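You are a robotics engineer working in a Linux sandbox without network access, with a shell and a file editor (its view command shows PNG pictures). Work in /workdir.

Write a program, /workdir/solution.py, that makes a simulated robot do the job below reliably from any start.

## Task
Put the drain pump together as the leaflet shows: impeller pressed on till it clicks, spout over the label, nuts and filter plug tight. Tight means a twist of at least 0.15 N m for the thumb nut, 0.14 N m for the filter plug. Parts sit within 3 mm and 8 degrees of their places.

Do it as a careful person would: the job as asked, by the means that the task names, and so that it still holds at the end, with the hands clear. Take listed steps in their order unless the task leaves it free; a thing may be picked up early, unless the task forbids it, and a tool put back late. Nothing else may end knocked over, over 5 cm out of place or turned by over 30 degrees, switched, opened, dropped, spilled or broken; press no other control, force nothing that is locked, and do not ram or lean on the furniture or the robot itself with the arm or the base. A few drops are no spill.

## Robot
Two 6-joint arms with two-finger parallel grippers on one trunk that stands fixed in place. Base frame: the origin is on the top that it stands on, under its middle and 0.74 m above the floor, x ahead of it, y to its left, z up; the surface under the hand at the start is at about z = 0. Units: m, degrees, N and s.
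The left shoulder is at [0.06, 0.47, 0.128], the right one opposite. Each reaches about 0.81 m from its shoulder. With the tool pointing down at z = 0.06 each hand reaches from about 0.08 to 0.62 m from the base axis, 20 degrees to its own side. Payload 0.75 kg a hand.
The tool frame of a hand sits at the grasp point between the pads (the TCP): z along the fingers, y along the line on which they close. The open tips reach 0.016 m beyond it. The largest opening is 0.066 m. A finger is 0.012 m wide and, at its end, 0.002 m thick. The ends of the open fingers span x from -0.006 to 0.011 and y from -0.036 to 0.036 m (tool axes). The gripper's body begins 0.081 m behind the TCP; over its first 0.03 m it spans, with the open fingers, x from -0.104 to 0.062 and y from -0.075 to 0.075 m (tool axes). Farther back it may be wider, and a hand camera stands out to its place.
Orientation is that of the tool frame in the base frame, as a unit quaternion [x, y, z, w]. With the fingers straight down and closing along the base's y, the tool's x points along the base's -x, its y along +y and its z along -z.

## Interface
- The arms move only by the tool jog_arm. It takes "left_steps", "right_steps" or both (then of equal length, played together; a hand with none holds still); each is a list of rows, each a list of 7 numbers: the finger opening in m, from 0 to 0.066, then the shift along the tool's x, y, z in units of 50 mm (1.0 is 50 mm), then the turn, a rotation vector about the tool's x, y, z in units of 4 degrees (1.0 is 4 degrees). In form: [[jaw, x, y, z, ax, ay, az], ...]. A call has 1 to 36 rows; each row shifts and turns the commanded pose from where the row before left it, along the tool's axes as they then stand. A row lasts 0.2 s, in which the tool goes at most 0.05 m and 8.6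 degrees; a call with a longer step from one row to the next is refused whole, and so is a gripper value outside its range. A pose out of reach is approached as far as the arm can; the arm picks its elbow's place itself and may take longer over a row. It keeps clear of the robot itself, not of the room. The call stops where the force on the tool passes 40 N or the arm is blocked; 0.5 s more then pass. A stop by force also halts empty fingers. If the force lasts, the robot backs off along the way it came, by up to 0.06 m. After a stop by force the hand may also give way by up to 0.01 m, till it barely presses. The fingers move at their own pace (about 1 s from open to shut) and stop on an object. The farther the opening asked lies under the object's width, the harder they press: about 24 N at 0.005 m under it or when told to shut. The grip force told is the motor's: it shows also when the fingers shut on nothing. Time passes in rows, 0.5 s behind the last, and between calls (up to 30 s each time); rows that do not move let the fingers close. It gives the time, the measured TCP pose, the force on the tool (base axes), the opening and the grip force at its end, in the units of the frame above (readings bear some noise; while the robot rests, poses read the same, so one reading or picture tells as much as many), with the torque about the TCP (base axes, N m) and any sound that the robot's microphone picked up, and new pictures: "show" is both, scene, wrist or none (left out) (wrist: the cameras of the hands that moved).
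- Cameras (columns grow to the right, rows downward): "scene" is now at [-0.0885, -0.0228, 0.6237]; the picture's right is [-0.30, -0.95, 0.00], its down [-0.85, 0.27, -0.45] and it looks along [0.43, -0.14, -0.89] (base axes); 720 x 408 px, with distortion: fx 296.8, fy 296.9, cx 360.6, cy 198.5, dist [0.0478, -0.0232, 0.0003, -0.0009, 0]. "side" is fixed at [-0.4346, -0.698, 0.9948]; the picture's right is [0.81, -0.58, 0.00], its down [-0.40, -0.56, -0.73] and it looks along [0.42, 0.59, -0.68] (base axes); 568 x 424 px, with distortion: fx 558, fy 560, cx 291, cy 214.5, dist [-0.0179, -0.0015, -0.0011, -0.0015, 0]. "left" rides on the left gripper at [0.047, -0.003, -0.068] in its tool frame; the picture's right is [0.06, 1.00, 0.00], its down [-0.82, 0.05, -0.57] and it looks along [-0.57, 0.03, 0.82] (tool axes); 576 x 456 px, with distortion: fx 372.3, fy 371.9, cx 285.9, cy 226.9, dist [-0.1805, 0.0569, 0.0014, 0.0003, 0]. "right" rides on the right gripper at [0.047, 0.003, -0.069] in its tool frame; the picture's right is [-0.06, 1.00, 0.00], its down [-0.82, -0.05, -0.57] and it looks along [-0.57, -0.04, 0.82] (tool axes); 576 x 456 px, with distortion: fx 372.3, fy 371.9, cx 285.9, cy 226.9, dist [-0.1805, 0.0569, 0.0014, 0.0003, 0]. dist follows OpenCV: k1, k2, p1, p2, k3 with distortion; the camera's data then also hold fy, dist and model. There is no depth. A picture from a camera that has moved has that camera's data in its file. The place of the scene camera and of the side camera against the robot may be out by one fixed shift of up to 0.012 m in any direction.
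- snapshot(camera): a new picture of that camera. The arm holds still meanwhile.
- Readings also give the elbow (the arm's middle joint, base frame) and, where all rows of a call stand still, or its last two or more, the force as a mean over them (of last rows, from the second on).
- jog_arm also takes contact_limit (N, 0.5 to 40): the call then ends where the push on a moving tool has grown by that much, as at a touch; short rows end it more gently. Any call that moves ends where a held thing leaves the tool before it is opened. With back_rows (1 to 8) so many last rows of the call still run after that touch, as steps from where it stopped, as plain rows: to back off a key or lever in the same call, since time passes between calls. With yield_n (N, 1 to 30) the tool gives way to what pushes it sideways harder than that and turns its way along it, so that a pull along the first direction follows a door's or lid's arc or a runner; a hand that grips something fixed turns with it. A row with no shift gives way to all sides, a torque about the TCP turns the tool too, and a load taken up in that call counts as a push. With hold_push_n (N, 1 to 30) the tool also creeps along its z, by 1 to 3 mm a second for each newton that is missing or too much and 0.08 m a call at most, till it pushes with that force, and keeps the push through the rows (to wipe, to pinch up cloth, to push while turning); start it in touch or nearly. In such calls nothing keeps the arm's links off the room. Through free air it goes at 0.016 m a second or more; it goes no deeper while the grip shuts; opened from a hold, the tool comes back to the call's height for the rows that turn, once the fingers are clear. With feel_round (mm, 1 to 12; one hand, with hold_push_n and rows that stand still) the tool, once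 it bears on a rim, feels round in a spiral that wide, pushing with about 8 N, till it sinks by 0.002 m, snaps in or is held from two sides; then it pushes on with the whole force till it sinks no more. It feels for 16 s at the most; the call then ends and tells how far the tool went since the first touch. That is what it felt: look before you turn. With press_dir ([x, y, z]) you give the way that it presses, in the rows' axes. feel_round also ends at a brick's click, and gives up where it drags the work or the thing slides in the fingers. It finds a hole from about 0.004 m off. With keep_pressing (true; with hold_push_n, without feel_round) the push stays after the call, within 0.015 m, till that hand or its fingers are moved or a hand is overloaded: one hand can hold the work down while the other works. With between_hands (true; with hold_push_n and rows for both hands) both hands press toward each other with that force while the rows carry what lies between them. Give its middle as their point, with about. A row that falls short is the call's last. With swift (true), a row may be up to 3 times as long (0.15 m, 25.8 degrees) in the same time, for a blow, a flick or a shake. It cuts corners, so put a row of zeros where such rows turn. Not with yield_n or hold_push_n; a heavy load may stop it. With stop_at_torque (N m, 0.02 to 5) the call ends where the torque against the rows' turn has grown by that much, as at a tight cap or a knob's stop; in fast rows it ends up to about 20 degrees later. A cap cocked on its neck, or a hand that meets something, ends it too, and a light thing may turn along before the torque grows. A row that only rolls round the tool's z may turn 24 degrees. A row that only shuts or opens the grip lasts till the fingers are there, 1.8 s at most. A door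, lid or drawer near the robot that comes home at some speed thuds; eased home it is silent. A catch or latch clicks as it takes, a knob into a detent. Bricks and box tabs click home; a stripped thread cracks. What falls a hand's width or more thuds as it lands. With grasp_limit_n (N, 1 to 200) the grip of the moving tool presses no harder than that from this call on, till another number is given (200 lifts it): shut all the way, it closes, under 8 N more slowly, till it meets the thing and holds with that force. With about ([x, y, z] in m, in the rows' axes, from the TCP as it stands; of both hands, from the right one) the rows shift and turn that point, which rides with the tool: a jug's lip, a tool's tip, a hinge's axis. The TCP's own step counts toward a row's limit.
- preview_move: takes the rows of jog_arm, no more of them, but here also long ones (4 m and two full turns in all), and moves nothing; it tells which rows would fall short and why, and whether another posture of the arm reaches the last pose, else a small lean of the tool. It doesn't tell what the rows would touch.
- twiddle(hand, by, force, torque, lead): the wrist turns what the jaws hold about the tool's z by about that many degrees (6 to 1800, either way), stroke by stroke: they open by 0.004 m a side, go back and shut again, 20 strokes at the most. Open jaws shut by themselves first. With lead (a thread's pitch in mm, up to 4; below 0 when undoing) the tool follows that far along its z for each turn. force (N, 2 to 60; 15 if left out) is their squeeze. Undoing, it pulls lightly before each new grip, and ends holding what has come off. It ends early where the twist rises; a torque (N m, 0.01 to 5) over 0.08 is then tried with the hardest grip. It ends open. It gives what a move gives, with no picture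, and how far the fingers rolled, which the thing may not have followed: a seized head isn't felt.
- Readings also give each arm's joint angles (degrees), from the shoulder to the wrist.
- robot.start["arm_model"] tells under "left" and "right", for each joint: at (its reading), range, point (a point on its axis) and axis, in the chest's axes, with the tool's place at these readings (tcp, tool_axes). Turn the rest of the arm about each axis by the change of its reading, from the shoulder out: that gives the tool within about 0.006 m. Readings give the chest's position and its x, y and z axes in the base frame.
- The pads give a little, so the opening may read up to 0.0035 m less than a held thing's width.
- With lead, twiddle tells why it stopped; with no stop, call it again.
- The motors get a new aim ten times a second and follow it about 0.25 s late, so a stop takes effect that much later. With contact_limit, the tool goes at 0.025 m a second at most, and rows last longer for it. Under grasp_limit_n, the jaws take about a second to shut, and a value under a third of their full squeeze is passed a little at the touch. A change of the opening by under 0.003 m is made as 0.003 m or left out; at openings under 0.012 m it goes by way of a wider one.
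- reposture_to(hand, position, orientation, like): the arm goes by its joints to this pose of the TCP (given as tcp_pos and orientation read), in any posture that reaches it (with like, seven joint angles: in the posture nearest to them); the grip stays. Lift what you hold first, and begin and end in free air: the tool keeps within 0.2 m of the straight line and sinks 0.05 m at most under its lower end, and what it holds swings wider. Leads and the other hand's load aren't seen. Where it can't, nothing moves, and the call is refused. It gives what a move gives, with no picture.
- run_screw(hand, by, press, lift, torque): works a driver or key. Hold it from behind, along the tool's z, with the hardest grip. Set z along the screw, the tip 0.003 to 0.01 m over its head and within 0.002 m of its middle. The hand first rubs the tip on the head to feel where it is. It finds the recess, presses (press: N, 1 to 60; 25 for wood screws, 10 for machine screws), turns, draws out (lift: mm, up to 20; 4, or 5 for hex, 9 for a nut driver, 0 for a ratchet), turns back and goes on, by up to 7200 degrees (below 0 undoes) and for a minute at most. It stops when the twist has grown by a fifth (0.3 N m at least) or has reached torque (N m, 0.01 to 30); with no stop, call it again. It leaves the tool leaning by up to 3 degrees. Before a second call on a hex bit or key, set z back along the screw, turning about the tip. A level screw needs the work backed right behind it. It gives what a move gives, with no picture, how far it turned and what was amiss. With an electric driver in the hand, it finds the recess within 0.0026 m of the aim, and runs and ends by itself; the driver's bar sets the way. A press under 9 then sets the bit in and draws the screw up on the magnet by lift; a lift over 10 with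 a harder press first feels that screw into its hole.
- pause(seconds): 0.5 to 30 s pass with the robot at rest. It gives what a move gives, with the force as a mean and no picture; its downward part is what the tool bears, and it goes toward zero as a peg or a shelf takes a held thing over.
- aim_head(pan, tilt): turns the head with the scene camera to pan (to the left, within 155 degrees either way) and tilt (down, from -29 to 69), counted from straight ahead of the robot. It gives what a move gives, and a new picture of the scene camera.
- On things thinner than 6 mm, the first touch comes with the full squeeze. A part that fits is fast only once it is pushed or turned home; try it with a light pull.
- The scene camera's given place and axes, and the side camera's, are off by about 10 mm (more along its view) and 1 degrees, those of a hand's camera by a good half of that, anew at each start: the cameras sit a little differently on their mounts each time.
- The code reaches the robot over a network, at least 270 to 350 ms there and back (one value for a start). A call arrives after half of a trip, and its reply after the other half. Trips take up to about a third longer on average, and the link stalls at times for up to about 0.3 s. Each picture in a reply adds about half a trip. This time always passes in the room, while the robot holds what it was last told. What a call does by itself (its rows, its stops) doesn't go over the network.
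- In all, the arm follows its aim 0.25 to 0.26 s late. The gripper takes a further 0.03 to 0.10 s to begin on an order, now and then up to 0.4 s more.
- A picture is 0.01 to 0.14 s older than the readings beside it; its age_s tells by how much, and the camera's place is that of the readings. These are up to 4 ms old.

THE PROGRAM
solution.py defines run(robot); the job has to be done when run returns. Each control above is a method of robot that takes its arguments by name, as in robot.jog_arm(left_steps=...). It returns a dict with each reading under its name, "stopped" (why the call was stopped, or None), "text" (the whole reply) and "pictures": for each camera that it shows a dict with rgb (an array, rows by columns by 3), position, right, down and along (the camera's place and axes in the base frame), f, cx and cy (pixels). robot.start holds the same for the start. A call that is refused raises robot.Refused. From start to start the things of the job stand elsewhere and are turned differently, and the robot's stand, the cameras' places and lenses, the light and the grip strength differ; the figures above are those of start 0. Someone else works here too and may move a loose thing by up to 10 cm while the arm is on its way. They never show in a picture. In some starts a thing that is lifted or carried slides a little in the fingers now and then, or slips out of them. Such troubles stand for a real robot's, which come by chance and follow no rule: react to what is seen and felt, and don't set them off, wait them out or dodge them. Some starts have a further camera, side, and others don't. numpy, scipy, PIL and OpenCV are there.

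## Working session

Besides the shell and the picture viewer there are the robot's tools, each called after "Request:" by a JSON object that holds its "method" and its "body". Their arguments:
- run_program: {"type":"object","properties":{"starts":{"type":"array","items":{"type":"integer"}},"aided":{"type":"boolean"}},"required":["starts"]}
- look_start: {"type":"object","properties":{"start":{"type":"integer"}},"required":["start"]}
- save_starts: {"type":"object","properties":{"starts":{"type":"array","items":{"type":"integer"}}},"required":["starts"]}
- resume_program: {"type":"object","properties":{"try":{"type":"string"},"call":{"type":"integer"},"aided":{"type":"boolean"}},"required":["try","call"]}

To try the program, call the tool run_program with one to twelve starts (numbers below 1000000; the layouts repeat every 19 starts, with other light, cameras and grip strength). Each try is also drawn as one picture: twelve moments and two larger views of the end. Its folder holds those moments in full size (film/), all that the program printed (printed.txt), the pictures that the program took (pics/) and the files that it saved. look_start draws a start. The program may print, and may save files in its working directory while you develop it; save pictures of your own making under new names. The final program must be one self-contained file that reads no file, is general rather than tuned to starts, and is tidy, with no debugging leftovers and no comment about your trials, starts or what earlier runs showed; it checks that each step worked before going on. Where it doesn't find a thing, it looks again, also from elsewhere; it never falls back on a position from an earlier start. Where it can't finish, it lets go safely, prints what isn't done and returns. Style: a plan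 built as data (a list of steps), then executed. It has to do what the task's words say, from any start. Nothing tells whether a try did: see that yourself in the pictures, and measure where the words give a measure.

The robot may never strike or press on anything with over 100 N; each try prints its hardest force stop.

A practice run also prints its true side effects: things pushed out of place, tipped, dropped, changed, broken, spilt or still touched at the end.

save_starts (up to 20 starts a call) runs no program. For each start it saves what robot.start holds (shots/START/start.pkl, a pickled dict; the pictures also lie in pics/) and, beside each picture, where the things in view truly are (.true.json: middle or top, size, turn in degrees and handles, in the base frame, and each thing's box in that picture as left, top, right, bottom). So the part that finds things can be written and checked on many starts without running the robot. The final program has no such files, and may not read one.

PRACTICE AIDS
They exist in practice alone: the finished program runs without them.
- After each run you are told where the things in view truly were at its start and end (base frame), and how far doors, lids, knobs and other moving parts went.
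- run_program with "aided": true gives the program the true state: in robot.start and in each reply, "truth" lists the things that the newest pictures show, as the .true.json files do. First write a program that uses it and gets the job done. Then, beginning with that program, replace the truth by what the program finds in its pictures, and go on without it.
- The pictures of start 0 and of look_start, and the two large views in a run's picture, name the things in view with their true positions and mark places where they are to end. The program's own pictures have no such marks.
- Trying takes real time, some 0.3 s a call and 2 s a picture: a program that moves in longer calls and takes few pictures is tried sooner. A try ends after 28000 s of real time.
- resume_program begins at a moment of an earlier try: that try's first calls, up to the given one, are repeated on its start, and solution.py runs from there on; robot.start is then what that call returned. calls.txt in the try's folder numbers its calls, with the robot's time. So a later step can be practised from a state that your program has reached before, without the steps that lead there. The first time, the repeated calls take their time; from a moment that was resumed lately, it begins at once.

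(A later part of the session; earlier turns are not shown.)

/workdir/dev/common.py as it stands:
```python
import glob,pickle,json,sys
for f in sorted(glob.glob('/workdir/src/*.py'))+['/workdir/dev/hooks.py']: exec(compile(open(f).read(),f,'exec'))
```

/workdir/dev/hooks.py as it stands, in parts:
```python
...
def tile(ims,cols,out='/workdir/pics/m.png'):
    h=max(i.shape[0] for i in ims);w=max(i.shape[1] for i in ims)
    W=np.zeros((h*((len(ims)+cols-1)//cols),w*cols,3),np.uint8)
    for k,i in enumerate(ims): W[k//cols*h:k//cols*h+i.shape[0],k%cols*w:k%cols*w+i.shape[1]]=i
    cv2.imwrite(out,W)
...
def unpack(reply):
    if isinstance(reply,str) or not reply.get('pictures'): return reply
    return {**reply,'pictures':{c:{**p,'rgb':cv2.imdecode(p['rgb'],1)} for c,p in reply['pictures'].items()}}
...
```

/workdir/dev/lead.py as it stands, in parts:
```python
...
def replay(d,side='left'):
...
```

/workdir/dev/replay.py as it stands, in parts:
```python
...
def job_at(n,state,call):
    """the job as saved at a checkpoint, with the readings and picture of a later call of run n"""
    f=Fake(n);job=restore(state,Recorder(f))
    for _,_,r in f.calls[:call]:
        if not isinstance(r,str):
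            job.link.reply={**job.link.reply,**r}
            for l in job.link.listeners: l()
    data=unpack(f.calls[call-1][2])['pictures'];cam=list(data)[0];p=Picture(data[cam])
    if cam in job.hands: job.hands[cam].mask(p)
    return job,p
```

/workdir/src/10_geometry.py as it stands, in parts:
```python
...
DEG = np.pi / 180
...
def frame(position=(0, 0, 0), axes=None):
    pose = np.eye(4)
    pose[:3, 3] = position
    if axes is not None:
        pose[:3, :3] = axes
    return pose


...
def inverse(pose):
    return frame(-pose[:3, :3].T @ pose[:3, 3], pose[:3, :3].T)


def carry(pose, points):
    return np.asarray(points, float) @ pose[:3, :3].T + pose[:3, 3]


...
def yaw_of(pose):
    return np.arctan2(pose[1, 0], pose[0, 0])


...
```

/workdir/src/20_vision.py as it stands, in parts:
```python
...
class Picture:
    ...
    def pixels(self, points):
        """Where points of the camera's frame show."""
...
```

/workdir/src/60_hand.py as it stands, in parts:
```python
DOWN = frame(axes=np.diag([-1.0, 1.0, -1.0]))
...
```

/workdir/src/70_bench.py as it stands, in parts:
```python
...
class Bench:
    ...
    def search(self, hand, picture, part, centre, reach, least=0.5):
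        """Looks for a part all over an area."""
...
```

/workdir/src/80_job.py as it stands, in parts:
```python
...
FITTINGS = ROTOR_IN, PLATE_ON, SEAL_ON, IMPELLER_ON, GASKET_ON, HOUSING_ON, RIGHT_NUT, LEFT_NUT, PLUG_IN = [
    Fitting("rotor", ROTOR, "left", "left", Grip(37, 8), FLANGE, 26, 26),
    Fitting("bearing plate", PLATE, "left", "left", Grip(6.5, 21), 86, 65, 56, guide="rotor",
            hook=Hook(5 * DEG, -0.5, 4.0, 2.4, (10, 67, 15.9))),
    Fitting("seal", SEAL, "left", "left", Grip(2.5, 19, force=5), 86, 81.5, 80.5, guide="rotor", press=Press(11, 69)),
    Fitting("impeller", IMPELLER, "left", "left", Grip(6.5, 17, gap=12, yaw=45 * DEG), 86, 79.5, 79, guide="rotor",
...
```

Request:
{"method": "run_program", "body": {"starts": [20,21,23,25,27,28,30,35,37,38], "aided": true}}

```text
start 20: the program ran to its end; ended at 422 s after 241 calls; force stops 0; side effects: none; picture: runs/040_start20/film.png
truly, at the start (base frame, m): pump motor middle [0.127, 0.025, 0.044], turned -101.0 degrees; rotor middle [0.18, 0.2, 0.041], turned -90.0 degrees; bearing plate middle [0.08, 0.31, 0.018], turned -90.0 degrees; shaft seal middle [0.08, 0.25, 0.016], turned -90.0 degrees; gasket ring middle [0.18, 0.295, 0.022], turned -90.0 degrees; pump housing middle [0.188, -0.223, 0.044], turned -92.0 degrees; impeller middle [0.08, 0.19, 0.018], turned -90.0 degrees; thumb nut middle [0.087, -0.199, 0.019], turned -2.0 degrees; thumb nut middle [0.085, -0.254, 0.019], turned -2.0 degrees; filter plug middle [0.094, -0.134, 0.036], turned -2.0 degrees; pump leaflet middle [0.387, 0.336, 0.133], turned -93.0 degrees; rotor board middle [0.13, 0.25, 0.012], turned -90.0 degrees; housing board middle [0.142, -0.191, 0.021], turned -92.0 degrees
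truly, at the end (base frame, m): pump motor middle [0.127, 0.025, 0.044], turned -101.0 degrees; rotor middle [0.176, 0.185, 0.053], turned -91.0 degrees; bearing plate middle [0.26, 0.223, 0.007], turned -109.0 degrees; shaft seal middle [0.08, 0.25, 0.016], turned -90.0 degrees; gasket ring middle [0.18, 0.295, 0.022], turned -90.0 degrees; pump housing middle [0.175, -0.176, 0.044], turned -93.0 degrees; impeller middle [0.08, 0.19, 0.018], turned -90.0 degrees; thumb nut middle [0.086, -0.201, 0.019], turned -1.0 degrees; thumb nut middle [0.085, -0.255, 0.019], turned -2.0 degrees; filter plug middle [0.12, -0.075, 0.022], turned 70.0 degrees; housing board middle [0.142, -0.191, 0.021], turned -92.0 degrees; pump leaflet middle [0.387, 0.336, 0.133], turned -93.0 degrees; rotor board middle [0.13, 0.25, 0.012], turned -90.0 degrees

start 21: the program ran to its end; ended at 663 s after 387 calls; force stops 0; side effects: none; picture: runs/040_start21/film.png
truly, at the start (base frame, m): pump motor middle [0.13, 0.036, 0.044], turned -94.0 degrees; rotor middle [0.18, 0.2, 0.041], turned -90.0 degrees; bearing plate middle [0.08, 0.31, 0.018], turned -90.0 degrees; shaft seal middle [0.08, 0.25, 0.016], turned -90.0 degrees; gasket ring middle [0.18, 0.295, 0.022], turned -90.0 degrees; pump housing middle [0.186, -0.224, 0.044], turned -97.0 degrees; impeller middle [0.08, 0.19, 0.018], turned -90.0 degrees; thumb nut middle [0.087, -0.192, 0.019], turned -7.0 degrees; thumb nut middle [0.08, -0.246, 0.019], turned -7.0 degrees; filter plug middle [0.1, -0.128, 0.036], turned -7.0 degrees; pump leaflet middle [0.367, 0.316, 0.133], turned -96.0 degrees; rotor board middle [0.13, 0.25, 0.012], turned -90.0 degrees; housing board middle [0.143,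 -0.189, 0.021], turned -97.0 degrees
truly, at the end (base frame, m): pump motor middle [0.13, 0.036, 0.044], turned -94.0 degrees; rotor middle [0.198, 0.06, 0.01], turned -108.0 degrees; bearing plate middle [0.181, 0.283, 0.029], turned -97.0 degrees; shaft seal middle [0.142, 0.243, 0.016], turned -91.0 degrees; gasket ring middle [0.181, 0.295, 0.022], turned -91.0 degrees; pump housing middle [0.175, -0.197, 0.044], turned -95.0 degrees; impeller middle [0.22, 0.207, 0.018], turned -117.0 degrees; thumb nut middle [0.085, -0.179, 0.019], turned -54.0 degrees; thumb nut middle [0.089, -0.202, 0.019], turned -7.0 degrees; filter plug middle [0.171, -0.072, 0.021], turned -50.0 degrees; housing board middle [0.143, -0.189, 0.021], turned -97.0 degrees; pump leaflet middle [0.373, 0.315, 0.133], turned -95.0 degrees; rotor board middle [0.13, 0.25, 0.012], turned -90.0 degrees; scrap tray middle [0.01, -0.38, -0.16], turned -90.0 degrees

start 23: the program ran to its end; ended at 501 s after 277 calls; force stops 0; side effects: none; picture: runs/040_start23/film.png
truly, at the start (base frame, m): pump motor middle [0.194, 0.039, 0.044], turned -72.0 degrees; rotor middle [0.28, 0.2, 0.041], turned -90.0 degrees; bearing plate middle [0.18, 0.31, 0.018], turned -90.0 degrees; shaft seal middle [0.18, 0.25, 0.016], turned -90.0 degrees; gasket ring middle [0.28, 0.295, 0.022], turned -90.0 degrees; pump housing middle [0.281, -0.215, 0.044], turned -91.0 degrees; impeller middle [0.18, 0.19, 0.018], turned -90.0 degrees; thumb nut middle [0.18, -0.193, 0.019], turned -1.0 degrees; thumb nut middle [0.179, -0.248, 0.019], turned -1.0 degrees; filter plug middle [0.186, -0.128, 0.036], turned -1.0 degrees; pump leaflet middle [0.464, 0.383, 0.133], turned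 -91.0 degrees; rotor board middle [0.23, 0.25, 0.012], turned -90.0 degrees; housing board middle [0.235, -0.184, 0.021], turned -91.0 degrees
truly, at the end (base frame, m): pump motor middle [0.194, 0.039, 0.044], turned -72.0 degrees; rotor middle [0.23, 0.172, 0.021], turned -161.0 degrees; bearing plate middle [0.24, 0.315, 0.027], turned -82.0 degrees; shaft seal middle [0.349, 0.291, 0.005], turned -126.0 degrees; gasket ring middle [0.28, 0.295, 0.022], turned -90.0 degrees; pump housing middle [0.211, -0.091, 0.038], turned 54.0 degrees; impeller middle [0.18, 0.19, 0.018], turned -90.0 degrees; thumb nut middle [0.18, -0.194, 0.019], turned -1.0 degrees; thumb nut middle [0.177, -0.157, 0.023], turned -25.0 degrees; filter plug middle [0.185, -0.128, 0.036], turned -1.0 degrees; housing board middle [0.235, -0.184, 0.021], turned -91.0 degrees; rotor board middle [0.23, 0.25, 0.012], turned -90.0 degrees; pump leaflet middle [0.464, 0.383, 0.133], turned -91.0 degrees

start 25: the program ran to its end; ended at 518 s after 305 calls; force stops 1, the hardest at 48 N; side effects: none; picture: runs/040_start25/film.png
truly, at the start (base frame, m): pump motor middle [0.138, 0.023, 0.044], turned -83.0 degrees; rotor middle [0.18, 0.2, 0.041], turned -90.0 degrees; bearing plate middle [0.08, 0.31, 0.018], turned -90.0 degrees; shaft seal middle [0.08, 0.25, 0.016], turned -90.0 degrees; gasket ring middle [0.18, 0.295, 0.022], turned -90.0 degrees; pump housing middle [0.194, -0.213, 0.044], turned -93.0 degrees; impeller middle [0.08, 0.19, 0.018], turned -90.0 degrees; thumb nut middle [0.093, -0.187, 0.019], turned -3.0 degrees; thumb nut middle [0.09, -0.242, 0.019], turned -3.0 degrees; filter plug middle [0.101, -0.123, 0.036], turned -3.0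 degrees; pump leaflet middle [0.364, 0.336, 0.133], turned -93.0 degrees; rotor board middle [0.13, 0.25, 0.012], turned -90.0 degrees; housing board middle [0.148, -0.18, 0.021], turned -93.0 degrees
truly, at the end (base frame, m): pump motor middle [0.138, 0.023, 0.044], turned -83.0 degrees; rotor middle [0.149, 0.144, 0.014], turned -109.0 degrees; bearing plate middle [0.169, 0.287, 0.031], turned -86.0 degrees; shaft seal middle [0.237, 0.249, 0.009], turned -89.0 degrees; gasket ring middle [0.18, 0.295, 0.022], turned -90.0 degrees; pump housing middle [0.186, -0.055, 0.042], turned -122.0 degrees; impeller middle [0.08, 0.19, 0.018], turned -90.0 degrees; thumb nut middle [0.104, -0.065, 0.011], turned 166.0 degrees; thumb nut middle [0.179, -0.247, 0.023], turned 73.0 degrees; filter plug middle [0.066, -0.026, 0.021], turned 88.0 degrees; housing board middle [0.148, -0.18, 0.021], turned -93.0 degrees; pump leaflet middle [0.374, 0.334, 0.133], turned -91.0 degrees; rotor board middle [0.13, 0.25, 0.012], turned -90.0 degrees

start 27: the program ran to its end; ended at 486 s after 279 calls; force stops 0; side effects: none; picture: runs/040_start27/film.png
truly, at the start (base frame, m): pump motor middle [0.258, 0.023, 0.044], turned -80.0 degrees; rotor middle [0.328, 0.197, 0.041], turned -87.0 degrees; bearing plate middle [0.222, 0.301, 0.018], turned -87.0 degrees; shaft seal middle [0.225, 0.241, 0.016], turned -87.0 degrees; gasket ring middle [0.322, 0.292, 0.022], turned -87.0 degrees; pump housing middle [0.341, -0.217, 0.044], turned -86.0 degrees; impeller middle [0.228, 0.181, 0.018], turned -87.0 degrees; thumb nut middle [0.238, -0.204, 0.019], turned 4.0 degrees; thumb nut middle [0.241, -0.259, 0.019], turned 4.0 degrees; filter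 plug middle [0.238, -0.139, 0.036], turned 4.0 degrees; pump leaflet middle [0.5, 0.397, 0.133], turned -89.0 degrees; rotor board middle [0.275, 0.244, 0.012], turned -87.0 degrees; housing board middle [0.292, -0.19, 0.021], turned -86.0 degrees
truly, at the end (base frame, m): pump motor middle [0.258, 0.023, 0.044], turned -80.0 degrees; rotor middle [0.275, 0.065, 0.086], turned -81.0 degrees; bearing plate middle [0.408, 0.286, 0.007], turned -119.0 degrees; shaft seal middle [0.225, 0.241, 0.016], turned -87.0 degrees; gasket ring middle [0.322, 0.292, 0.022], turned -87.0 degrees; pump housing middle [0.324, -0.176, 0.044], turned -85.0 degrees; impeller middle [0.228, 0.181, 0.018], turned -87.0 degrees; thumb nut middle [0.266, -0.219, 0.019], turned 53.0 degrees; thumb nut middle [0.238, -0.032, 0.014], turned 96.0 degrees; filter plug middle [0.163, -0.112, 0.021], turned -130.0 degrees; housing board middle [0.292, -0.191, 0.021], turned -86.0 degrees; rotor board middle [0.275, 0.244, 0.012], turned -87.0 degrees; pump leaflet middle [0.549, 0.387, 0.133], turned -78.0 degrees

start 28: the program ran to its end; ended at 492 s after 288 calls; force stops 0; side effects: none; picture: runs/040_start28/film.png
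truly, at the start (base frame, m): pump motor middle [0.134, 0.025, 0.044], turned -106.0 degrees; rotor middle [0.18, 0.2, 0.041], turned -90.0 degrees; bearing plate middle [0.08, 0.31, 0.018], turned -90.0 degrees; shaft seal middle [0.08, 0.25, 0.016], turned -90.0 degrees; gasket ring middle [0.18, 0.295, 0.022], turned -90.0 degrees; pump housing middle [0.177, -0.22, 0.044], turned -90.0 degrees; impeller middle [0.08, 0.19, 0.018], turned -90.0 degrees; thumb nut middle [0.075, -0.2, 0.019], turned 0.0 degrees; thumb nut middle [0.075, -0.255, 0.019], turned 0.0 degrees; filter plug middle [0.08, -0.135, 0.036], turned 0.0 degrees; pump leaflet middle [0.365, 0.345, 0.133], turned -86.0 degrees; rotor board middle [0.13, 0.25, 0.012], turned -90.0 degrees; housing board middle [0.13, -0.19, 0.021], turned -90.0 degrees
truly, at the end (base frame, m): pump motor middle [0.134, 0.025, 0.044], turned -106.0 degrees; rotor middle [0.167, 0.157, 0.041], turned -93.0 degrees; bearing plate middle [0.298, 0.194, 0.007], turned -98.0 degrees; shaft seal middle [0.08, 0.25, 0.016], turned -90.0 degrees; gasket ring middle [0.18, 0.295, 0.022], turned -90.0 degrees; pump housing middle [0.162, -0.118, 0.044], turned -97.0 degrees; impeller middle [0.08, 0.19, 0.018], turned -90.0 degrees; thumb nut middle [0.065, -0.214, 0.019], turned -45.0 degrees; thumb nut middle [0.092, -0.167, 0.019], turned 28.0 degrees; filter plug middle [0.042, -0.068, 0.021], turned -132.0 degrees; housing board middle [0.13, -0.19, 0.021], turned -90.0 degrees; pump leaflet middle [0.407, 0.328, 0.133], turned -77.0 degrees; rotor board middle [0.13, 0.25, 0.012], turned -90.0 degrees

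start 30: the program ran to its end; ended at 529 s after 291 calls; force stops 1, the hardest at 46 N; side effects: none; picture: runs/040_start30/film.png
truly, at the start (base frame, m): pump motor middle [0.14, 0.019, 0.044], turned -100.0 degrees; rotor middle [0.18, 0.2, 0.041], turned -90.0 degrees; bearing plate middle [0.08, 0.31, 0.018], turned -90.0 degrees; shaft seal middle [0.08, 0.25, 0.016], turned -90.0 degrees; gasket ring middle [0.18, 0.295, 0.022], turned -90.0 degrees; pump housing middle [0.177, -0.22, 0.044], turned -90.0 degrees; impeller middle [0.08, 0.19, 0.018], turned -90.0 degrees; thumb nut middle [0.075, -0.2, 0.019], turned 0.0 degrees; thumb nut middle [0.075, -0.255, 0.019], turned 0.0 degrees; filter plug middle [0.08, -0.135, 0.036], turned 0.0 degrees; pump leaflet middle [0.395, 0.349, 0.133], turned -90.0 degrees; rotor board middle [0.13, 0.25, 0.012], turned -90.0 degrees; housing board middle [0.13, -0.19, 0.021], turned -90.0 degrees
truly, at the end (base frame, m): pump motor middle [0.14, 0.019, 0.044], turned -100.0 degrees; rotor middle [0.122, 0.128, 0.013], turned 172.0 degrees; bearing plate middle [0.131, 0.285, 0.025], turned -90.0 degrees; shaft seal middle [0.237, 0.21, 0.009], turned -91.0 degrees; gasket ring middle [0.18, 0.295, 0.022], turned -90.0 degrees; pump housing middle [0.093, -0.076, 0.04], turned -81.0 degrees; impeller middle [0.08, 0.19, 0.018], turned -90.0 degrees; thumb nut middle [0.078, -0.074, 0.008], turned 171.0 degrees; thumb nut middle [0.1, -0.168, 0.019], turned -11.0 degrees; filter plug middle [0.079, -0.136, 0.036], turned 2.0 degrees; housing board middle [0.13, -0.19, 0.021], turned -90.0 degrees; pump leaflet middle [0.395, 0.349, 0.133], turned -90.0 degrees; rotor board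 middle [0.13, 0.25, 0.012], turned -90.0 degrees

start 35: the program ran to its end; ended at 642 s after 379 calls; force stops 0; side effects: none; picture: runs/040_start35/film.png
truly, at the start (base frame, m): pump motor middle [0.195, -0.018, 0.044], turned -83.0 degrees; rotor middle [0.218, 0.139, 0.041], turned -92.0 degrees; bearing plate middle [0.122, 0.253, 0.018], turned -92.0 degrees; shaft seal middle [0.12, 0.193, 0.016], turned -92.0 degrees; gasket ring middle [0.222, 0.234, 0.022], turned -92.0 degrees; pump housing middle [0.227, -0.27, 0.044], turned -90.0 degrees; impeller middle [0.118, 0.133, 0.018], turned -92.0 degrees; thumb nut middle [0.125, -0.25, 0.019], turned 0.0 degrees; thumb nut middle [0.125, -0.305, 0.019], turned 0.0 degrees; filter plug middle [0.13, -0.185, 0.036], turned 0.0 degrees; pump leaflet middle [0.391, 0.33, 0.133], turned -88.0 degrees; rotor board middle [0.17, 0.191, 0.012], turned -92.0 degrees; housing board middle [0.18, -0.24, 0.021], turned -90.0 degrees
truly, at the end (base frame, m): pump motor middle [0.195, -0.018, 0.044], turned -83.0 degrees; rotor middle [0.188, 0.138, 0.021], turned -170.0 degrees; bearing plate middle [0.179, 0.232, 0.027], turned -86.0 degrees; shaft seal middle [0.151, 0.189, 0.016], turned -91.0 degrees; gasket ring middle [0.222, 0.234, 0.022], turned -92.0 degrees; pump housing middle [0.222, -0.225, 0.044], turned -88.0 degrees; impeller middle [0.328, 0.146, 0.007], turned -118.0 degrees; thumb nut middle [0.177, -0.119, 0.008], turned 68.0 degrees; thumb nut middle [0.137, -0.264, 0.019], turned 0.0 degrees; filter plug middle [0.112, -0.125, 0.024], turned -178.0 degrees; housing board middle [0.18, -0.24, 0.021], turned -90.0 degrees; pump leaflet middle [0.435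, 0.318, 0.133], turned -78.0 degrees; rotor board middle [0.17, 0.191, 0.012], turned -92.0 degrees

start 37: the program ran to its end; ended at 543 s after 326 calls; force stops 0; side effects: none; picture: runs/040_start37/film.png
truly, at the start (base frame, m): pump motor middle [0.142, 0.051, 0.044], turned -89.0 degrees; rotor middle [0.174, 0.198, 0.041], turned -93.0 degrees; bearing plate middle [0.079, 0.312, 0.018], turned -93.0 degrees; shaft seal middle [0.076, 0.252, 0.016], turned -93.0 degrees; gasket ring middle [0.178, 0.293, 0.022], turned -93.0 degrees; pump housing middle [0.187, -0.223, 0.044], turned -100.0 degrees; impeller middle [0.073, 0.192, 0.018], turned -93.0 degrees; thumb nut middle [0.09, -0.185, 0.019], turned -10.0 degrees; thumb nut middle [0.08, -0.239, 0.019], turned -10.0 degrees; filter plug middle [0.107, -0.122, 0.036], turned -10.0 degrees; pump leaflet middle [0.348, 0.345, 0.133], turned -89.0 degrees; housing board middle [0.146, -0.185, 0.021], turned -100.0 degrees; rotor board middle [0.126, 0.25, 0.012], turned -93.0 degrees
truly, at the end (base frame, m): pump motor middle [0.142, 0.051, 0.044], turned -89.0 degrees; rotor middle [0.161, 0.152, 0.041], turned -78.0 degrees; bearing plate middle [0.181, 0.288, 0.026], turned -91.0 degrees; shaft seal middle [0.218, 0.255, 0.016], turned -90.0 degrees; gasket ring middle [0.178, 0.293, 0.022], turned -93.0 degrees; pump housing middle [0.177, -0.145, 0.044], turned -97.0 degrees; impeller middle [0.073, 0.192, 0.018], turned -93.0 degrees; thumb nut middle [0.064, -0.166, 0.023], turned -124.0 degrees; thumb nut middle [0.089, -0.237, 0.019], turned -20.0 degrees; filter plug middle [0.079, -0.024, 0.019], turned 167.0 degrees; pump leaflet middle [0.361,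 0.344, 0.133], turned -88.0 degrees; housing board middle [0.146, -0.185, 0.021], turned -100.0 degrees; rotor board middle [0.126, 0.25, 0.012], turned -93.0 degrees

start 38: the program ran to its end; ended at 508 s after 297 calls; force stops 0; side effects: none; picture: runs/040_start38/film.png
truly, at the start (base frame, m): pump motor middle [0.19, -0.032, 0.044], turned -101.0 degrees; rotor middle [0.23, 0.15, 0.041], turned -90.0 degrees; bearing plate middle [0.13, 0.26, 0.018], turned -90.0 degrees; shaft seal middle [0.13, 0.2, 0.016], turned -90.0 degrees; gasket ring middle [0.23, 0.245, 0.022], turned -90.0 degrees; pump housing middle [0.227, -0.27, 0.044], turned -90.0 degrees; impeller middle [0.13, 0.14, 0.018], turned -90.0 degrees; thumb nut middle [0.125, -0.25, 0.019], turned 0.0 degrees; thumb nut middle [0.125, -0.305, 0.019], turned 0.0 degrees; filter plug middle [0.13, -0.185, 0.036], turned 0.0 degrees; pump leaflet middle [0.403, 0.309, 0.133], turned -89.0 degrees; housing board middle [0.18, -0.24, 0.021], turned -90.0 degrees; rotor board middle [0.18, 0.2, 0.012], turned -90.0 degrees
truly, at the end (base frame, m): pump motor middle [0.19, -0.032, 0.044], turned -101.0 degrees; rotor middle [0.201, 0.124, 0.021], turned 178.0 degrees; bearing plate middle [0.302, 0.144, 0.007], turned -103.0 degrees; shaft seal middle [0.13, 0.2, 0.016], turned -90.0 degrees; gasket ring middle [0.23, 0.245, 0.022], turned -90.0 degrees; pump housing middle [0.219, -0.225, 0.044], turned -93.0 degrees; impeller middle [0.13, 0.14, 0.018], turned -90.0 degrees; thumb nut middle [0.205, -0.172, 0.023], turned 83.0 degrees; thumb nut middle [0.125, -0.305, 0.019], turned 0.0 degrees; filter plug middle [0.113, -0.085, 0.022], turned 91.0 degrees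; housing board middle [0.18, -0.24, 0.021], turned -90.0 degrees; pump leaflet middle [0.434, 0.295, 0.133], turned -82.0 degrees; rotor board middle [0.18, 0.2, 0.012], turned -90.0 degrees
```

```bash
cd /workdir && grep -hE "EVENT|stopped" runs/040_*/log.txt | cut -c1-110 | sed -E 's/^\[[0-9]+\] //' | sort | uniq -c | sort -rn | head -20; grep -h DROP runs/040_*/log.txt | sed -E 's/.*DROP (.*) (high|low) foot (\S+) from (\[[^]]*\]) \(array\((\[[^]]*\])\), ([0-9]+).*/\1 \2 \3 \6/' | awk '{k=$(NF-2); n=$0; sub(/ (high|low).*/,"",n); a[n" "k]=a[n" "k]" "int($(NF-1))":"$NF} END{for(x in a) print x, a[x]}' | sort | cut -c1-150; python3 - <<'E'
import pickle,sys,numpy as np
sys.argv=['x']
exec(open('/workdir/dev/replay.py').read())
c=pickle.load(open('/workdir/runs/040_start27/cases.pkl','rb'))
print([(x['name'],x['last'].round()) for x in c][:2], c[0]['things']['motor'][:3,3], c[0]['firsts']['rotor'])
E
```

```text
     10 EVENT gasket the gasket is not in sight
      8 EVENT impeller the impeller is not in sight
      4 EVENT seal the seal is not in sight
      3 EVENT right nut the right nut has slipped out of the fingers
      2 stopped in row 8 (right hand): the held thing left the tool; the commanded pose is now the measured one
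      2 stopped in row 6 (right hand): the held thing left the tool; the commanded pose is now the measured one
      2 EVENT left nut the left nut has slipped out of the fingers
      2 EVENT filter plug the right arm has fallen short of a pose
      1 stopped in row 7 (right hand): the held thing left the tool; the commanded pose is now the measured one
      1 stopped in row 7 (right hand): the force on the tool passed its limit at 46 N (the readings are from aft
      1 stopped in row 26 (right hand): the force on the tool passed its limit at 48 N (the readings are from af
      1 EVENT left nut stopped in row 26 (right hand): the force on the tool passed its limit at 48 N (
      1 EVENT filter plug the filter plug is not where it was
      1 EVENT filter plug stopped in row 7 (right hand): the force on the tool passed its limit at 46 N (t
bearing plate high  102:0 104:37 102:29 104:180
bearing plate low  39:19 38:0 38:23 39:30 36:0 39:0
filter plug high  100:89 79:79 101:72
filter plug low  103:0 58:180 99:180 87:96 100:86
housing high  98:114 98:30 60:0
housing low  41:0 56:0 36:0 105:0 100:27 57:0 35:0
impeller low  36:0 39:0
left nut high  102:0 100:180 103:90
left nut low  40:0 70:90 95:159 71:0 37:0
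right nut high  103:0 102:180
right nut low  71:180 69:0 69:0 63:0 69:0
rotor high  99:90 74:89
rotor low  38:0 54:89 84:81 100:0 107:0 100:109 101:90 56:0
seal high  109:180 106:90 108:90
seal low  37:0 37:0 38:0
[('rotor', array([265.,  66., 100.])), ('bearing plate', array([454., 276., 105.]))] [247.88  21.66  -0.04] [318.36 196.4   11.16]
```

```bash
cd /workdir && grep -E "fallen short|passed its|left the tool" runs/040_*/log.txt | grep -v EVENT | cut -c1-90; grep -E "^\[[0-9]+\] row" runs/040_*/log.txt | cut -c1-220 | head -4; python3 - <<'E'
import pickle,sys,numpy as np,glob
sys.argv=['x']
exec(open('/workdir/dev/replay.py').read())
for r in sorted(glob.glob('/workdir/runs/040_*')):
    s,c=pickle.load(open(r+'/rec.pkl','rb'))
    for i,(n,k,rep) in enumerate(c):
        if not isinstance(rep,str) and ('out of reach' in rep['text'] or 'passed its' in str(rep.get('stopped'))):
            p=Rotation.from_quat(rep['right_orientation']).as_matrix()
            print(r[-2:],i,np.round(1000*np.array(rep['right_tcp_pos'])),'yaw',round(yaw_of(frame(axes=p)@DOWN)/DEG),rep['right_joint angles'],[l[:150] for l in rep['text'].splitlines() if 'reach' in l][:1])
E
```

```text
runs/040_start20/log.txt:[171] stopped in row 8 (right hand): the held thing left the tool
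runs/040_start20/log.txt:[195] stopped in row 8 (right hand): the held thing left the tool
runs/040_start23/log.txt:[216] stopped in row 6 (right hand): the held thing left the tool
runs/040_start25/log.txt:[217] stopped in row 7 (right hand): the held thing left the tool
runs/040_start25/log.txt:[258] stopped in row 26 (right hand): the force on the tool passe
runs/040_start30/log.txt:[287] stopped in row 7 (right hand): the force on the tool passed
runs/040_start38/log.txt:[243] stopped in row 6 (right hand): the held thing left the tool
25 257 [122. -91. 117.] yaw 124 [83.2, 6.7, 0.0, 103.5, -5.4, 67.8, -39.1] []
25 300 [ 48. -60. 122.] yaw 71 [94.1, 12.4, 0.0, 94.6, -5.3, 73.1, 25.2] ["right hand out of reach, approached as far as the arm can: row 13 (row 13: the arm would meet the robot's body; short by 0.004 m and 5.0 degrees)"]
30 286 [  79. -129.   81.] yaw 7 [88.2, 2.0, 0.0, 117.0, -2.9, 58.3, 82.8] []
37 321 [ 60.  18. 118.] yaw -61 [90.4, 27.4, 0.0, 71.9, -0.8, 80.4, 151.4] ["right hand out of reach, approached as far as the arm can: row 23 (row 23: the arm would meet the robot's body; short by 0.02 m and 0.0 degrees)"]
```

```bash
cd /workdir && python3 - <<'E'
import pickle,sys,numpy as np,glob
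sys.argv=['x']
exec(open('/workdir/dev/replay.py').read())
for r,i in (('38',242),('23',215),('20',170),('20',194),('25',216)):
    s,c=pickle.load(open(f'/workdir/runs/040_start{r}/rec.pkl','rb'))
    H=[t for n,k,rep in c[:i] if not isinstance(rep,str) for t in rep.get('truth',[]) if t['name']=='pump housing'][-1]
    print(r,'housing',H['centre'],H['tilt'])
    for n,k,rep in c[i-1:i+1]:
        print('  ',n,len(k.get('right_steps',[])),np.round(1000*np.array(rep['right_tcp_pos'])),rep['right_contact_force'],rep['right_grip_width'])
E
grep -B6 "left the tool" runs/040_start38/log.txt | cut -c1-140
```

```text
38 housing [0.218, -0.224, 0.044] 0
[232] see right board q 0.89 seen 0.32 d [ 0.54 -0.18 -0.31 -0.07  0.01 -0.11] 
[232] see left nut q 0.63 seen 1.00 d [ 0.03 -0.   -0.14 -0.07  0.1  -0.  ] 
[238] approach 3 [ 0.43  0.04 -0.97]
[240] grip 23.80 33.20 [ 4.34 -0.28 21.14]
[242] held left nut q 0.57 0.58 score 0.55 0.58
[242]    slip [ 0.14 -0.04  0.42 -0.    0.13 -0.02] guise [-0.02 -0.03 -0.18  0.54  5.7   0.  ]  
[243] stopped in row 6 (right hand): the held thing left the tool; the commanded pose is now the measured oneTraceback (most recent call last):
  File "<stdin>", line 9, in <module>
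KeyError: 'right_tcp_pos'
```

```bash
cd /workdir && cat > dev/q8.py <<'E'
import pickle,sys,numpy as np,glob
A=sys.argv[1:];sys.argv=['x']
exec(open('/workdir/dev/replay.py').read())
# q8.py side RUN:FROM:TO ... readings per call
for a in A[1:]:
    r,i,j=a.split(':');s,c=pickle.load(open(f'/workdir/runs/{r}/rec.pkl','rb'));print(r)
    for m in range(int(i),int(j)+1):
        n,k,rep=c[m-1]
        if not isinstance(rep,str) and A[0]+'_tcp_pos' in rep: print('  ',m,n,len(k.get(A[0]+'_steps',[])),np.round(1000*np.array(rep[A[0]+'_tcp_pos'])),rep[A[0]+'_contact_force'],rep[A[0]+'_grip_width'],rep[A[0]+'_gripper_force'])
E
python3 dev/q8.py right 040_start38:238:243 040_start23:213:216 040_start20:168:171 040_start20:192:195 040_start25:214:217; grep -h "DROP housing" runs/040_start{38,23,20,25}/log.txt | cut -c1-130
```

```text
040_start38
   238 jog_arm 3 [ 128. -310.   34.] [0.1, 0.4, 3.4] 0.0397 0.0
   239 jog_arm 1 [ 128. -309.   34.] [0.4, -0.1, 3.3] 0.0238 32.7
   240 jog_arm 1 [ 128. -309.   34.] [0.1, -0.1, 3.7] 0.0238 33.2
   241 pause 0 [ 128. -309.   34.] [0.3, 0.1, 3.6] 0.0238 32.8
   243 jog_arm 8 [ 128. -309.   58.] [-1.0, 0.6, 0.6] 0.0 25.8
040_start23
   213 jog_arm 1 [ 189. -204.   31.] [0.2, 0.5, 5.0] 0.0239 28.4
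   214 pause 0 [ 189. -204.   31.] [-0.7, 0.1, 4.0] 0.0239 28.4
   216 jog_arm 8 [ 189. -204.   54.] [0.8, 2.0, 0.7] 0.0 21.5
040_start20
   168 jog_arm 1 [  84. -252.   34.] [0.9, -0.3, 4.8] 0.0238 33.0
   169 pause 0 [  84. -252.   34.] [-0.5, -0.4, 3.9] 0.0238 32.9
   171 jog_arm 8 [  84. -252.   65.] [-0.7, 0.2, -0.3] 0.0 26.4
040_start20
   192 jog_arm 1 [  85. -200.   34.] [-0.2, 0.1, 3.7] 0.0238 32.8
   193 pause 0 [  85. -200.   34.] [0.0, 0.3, 2.3] 0.0238 32.6
   195 jog_arm 8 [  84. -200.   66.] [-0.3, -1.0, -0.7] 0.0 26.0
040_start25
   214 jog_arm 8 [ 101. -239.   64.] [0.3, 0.5, -3.2] 0.0238 31.7
   215 pause 0 [ 101. -238.   64.] [0.7, 0.6, -2.7] 0.0238 31.5
   217 jog_arm 7 [ 111. -198.  125.] [-0.4, 0.0, 0.0] 0.0 24.8
[155] DROP housing low foot 35.62 from [ 228.95 -226.87] (array([ 218., -224.,   44.]), 0)
[182] DROP housing high foot 98.52 from [218.26 -16.16] (array([213., -93.,  38.]), 114)
[139] DROP housing low foot 41.30 from [ 180.24 -175.03] (array([ 175., -175.,   44.]), 0)
[180] DROP housing high foot 98.43 from [162.17 -62.41] (array([152., -77.,  71.]), 30)
```

```bash
cd /workdir && grep -h -B1 "SLID" runs/03[89]_*/log.txt runs/040_*/log.txt | grep -v '^--' | paste - - | sed -E 's/q [0-9. ]+ score [0-9. ]+//; s/guise.*//' | cut -c1-110 | head -40; grep -h CARRY runs/039_*/log.txt | python3 -c "
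import sys,re
for l in sys.stdin:
    v=re.findall(r'\((?:np.float64\()?(-?[\d.]+)\)?, (\d+)\)',l)
    if len(v)==3 and (abs(float(v[0][0])-float(v[2][0]))>1.8 or int(v[2][1])>4): print(l.split('CARRY')[1][:12],v)
"
```

```text
[327] held housing 	[327]    slip [ 0.14  0.01  2.39 -0.02 -2.53  3.44] 
[252] held impeller 	[252]    slip [-0.07  0.12  7.51  0.39  1.15  0.79] 
[288] held impeller 	[288]    slip [-0.12 -0.01  6.14  0.31  2.   -0.11] 
[508] held housing 	[508]    slip [ 0.34  0.06  0.49  0.03 -1.38 -4.24] 
[112] held housing 	[112]    slip [ 0.11  0.15  1.47  0.09 -1.87 -3.51] 
[180] held housing 	[180]    slip [-0.16  0.13  1.57  0.16 -1.77 -2.16] 
[450] held impeller 	[450]    slip [-0.14  0.08  4.72  0.25  2.03 -1.1 ] 
[113] held housing 	[113]    slip [ 0.17  0.01  0.66 -0.03 -1.28 -2.31] 
[119] held housing 	[119]    slip [ 0.35  0.02  0.96  0.02 -2.07 -7.41] 
[309] held housing 	[309]    slip [ 0.14  0.04  1.2   0.02 -1.64 -4.59] 
[447] held housing 	[447]    slip [ 0.26 -0.06  0.65  0.01 -1.08 -2.  ] 
[450] held housing 	[450]    slip [ 0.41 -0.    0.7   0.05 -1.64 -5.  ] 
[149] held left nut 	[149]    slip [ 0.44 -0.02  7.78 -0.1   5.99 -0.1 ] 
[315] held housing 	[315]    slip [ 0.37  0.08  1.31  0.01 -1.8  -2.98] 
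[513] held impeller 	[513]    slip [-0.04  0.03  5.76 -0.13  0.52 -0.51] 
[39] held rotor 	[39]    slip [ 2.83 -0.01  8.45 -0.21  3.88  0.25] 
[41] held rotor 	[41]    slip [ 1.33  0.04  9.54 -0.19 -1.52  0.02] 
 housing (np [('49.4', '0'), ('53.1', '2'), ('52.5', '1')]
 housing (np [('48.6', '0'), ('52.1', '1'), ('52.6', '1')]
 impeller (n [('6.3', '0'), ('9.6', '0'), ('9.2', '0')]
 housing (np [('50.0', '0'), ('53.5', '1'), ('52.9', '1')]
 housing (np [('44.5', '0'), ('47.4', '1'), ('46.6', '1')]
```

```bash
cd /workdir && grep -l preview dev/*.py runs/*/calls.txt 2>/dev/null | head; grep -h -i -A2 "preview\|would" runs/00*/printed.txt 2>/dev/null | cut -c1-260 | head -12
cat > dev/cases.py <<'E'
import sys,glob
ARGS=sys.argv[1:];sys.argv=['x']
exec(open('/workdir/dev/replay.py').read())
def note(*a): pass
def pic(s):
    p=Picture(unpack({'pictures':{'c':s['data']}})['pictures']['c']);p.camera=s['camera'];p.hidden=s['hidden'].astype(np.float32);return p
SH={f.name:f.shape for f in FITTINGS}
def cases(pat=''):
    for r in sorted(glob.glob('/workdir/runs/04[0-9]_*/cases.pkl')):
        for c in pickle.load(open(r,'rb')):
            c['id']=r.split('/')[-2][1:3]+'_'+r.split('/')[-2][9:]+c['name'].replace(' ','_')
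            if re.search(pat,c['id']) and c['close']: yield c
import re
E
cat > dev/c1.py <<'E'
exec(open('/workdir/dev/cases.py').read())
ims=[]
for c in cases(ARGS[0]):
    t=c['truth']
    if t['tilt']<60: continue
    for s in c['close'][:2]:
        p=pic(s);q=carry(inverse(p.camera),1000*np.array(t['centre'])-(c['things']['motor'][:3,3]*0));px=p.pixels(q);R=int(max(t['size'])*1000*372/q[2]*0.7+25)
        rgb=np.clip((p.root/16)**2-4,0,255).astype(np.uint8)
        im=cv2.resize(cv2.getRectSubPix(rgb,(2*R,2*R),tuple(map(float,px)))[::-1,::-1,::-1].copy(),(180,180),interpolation=cv2.INTER_CUBIC)
        cv2.putText(im,f"{c['id'][3:12]} {t['tilt']} d{q[2]:.0f}",(2,12),0,.42,(255,0,255),1);ims.append(im)
tile(ims[:32],8)
E
python3 dev/c1.py 'nut|plug|plate'
```

```text
dev/e2.py
runs/003_start0/calls.txt
runs/008_start14/calls.txt
(123, 1, 90) 180 right hand would fall short: row 1 (row 1: joint 6 at its end (1 is at the shoulder); short by 0.055 m and 85.0 degrees; another posture of the arm reaches the last pose)
(123, 48, 90) -30 every row is in reach
(123, 48, 90) 0 every row is in reach
--
(115, 95, 90) -140 right hand would fall short: row 1 (row 1: joint 6 at its end (1 is at the shoulder); short by 0.068 m and 47.0 degrees; another posture of the arm reaches the last pose)
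(115, 95, 90) -120 right hand would fall short: row 1 (row 1: joint 6 at its end (1 is at the shoulder); short by 0.047 m and 28.0 degrees; another posture of the arm reaches the last pose)
(115, 95, 90) -90 every row is in reach
(115, 95, 90) -60 every row is in reach
```

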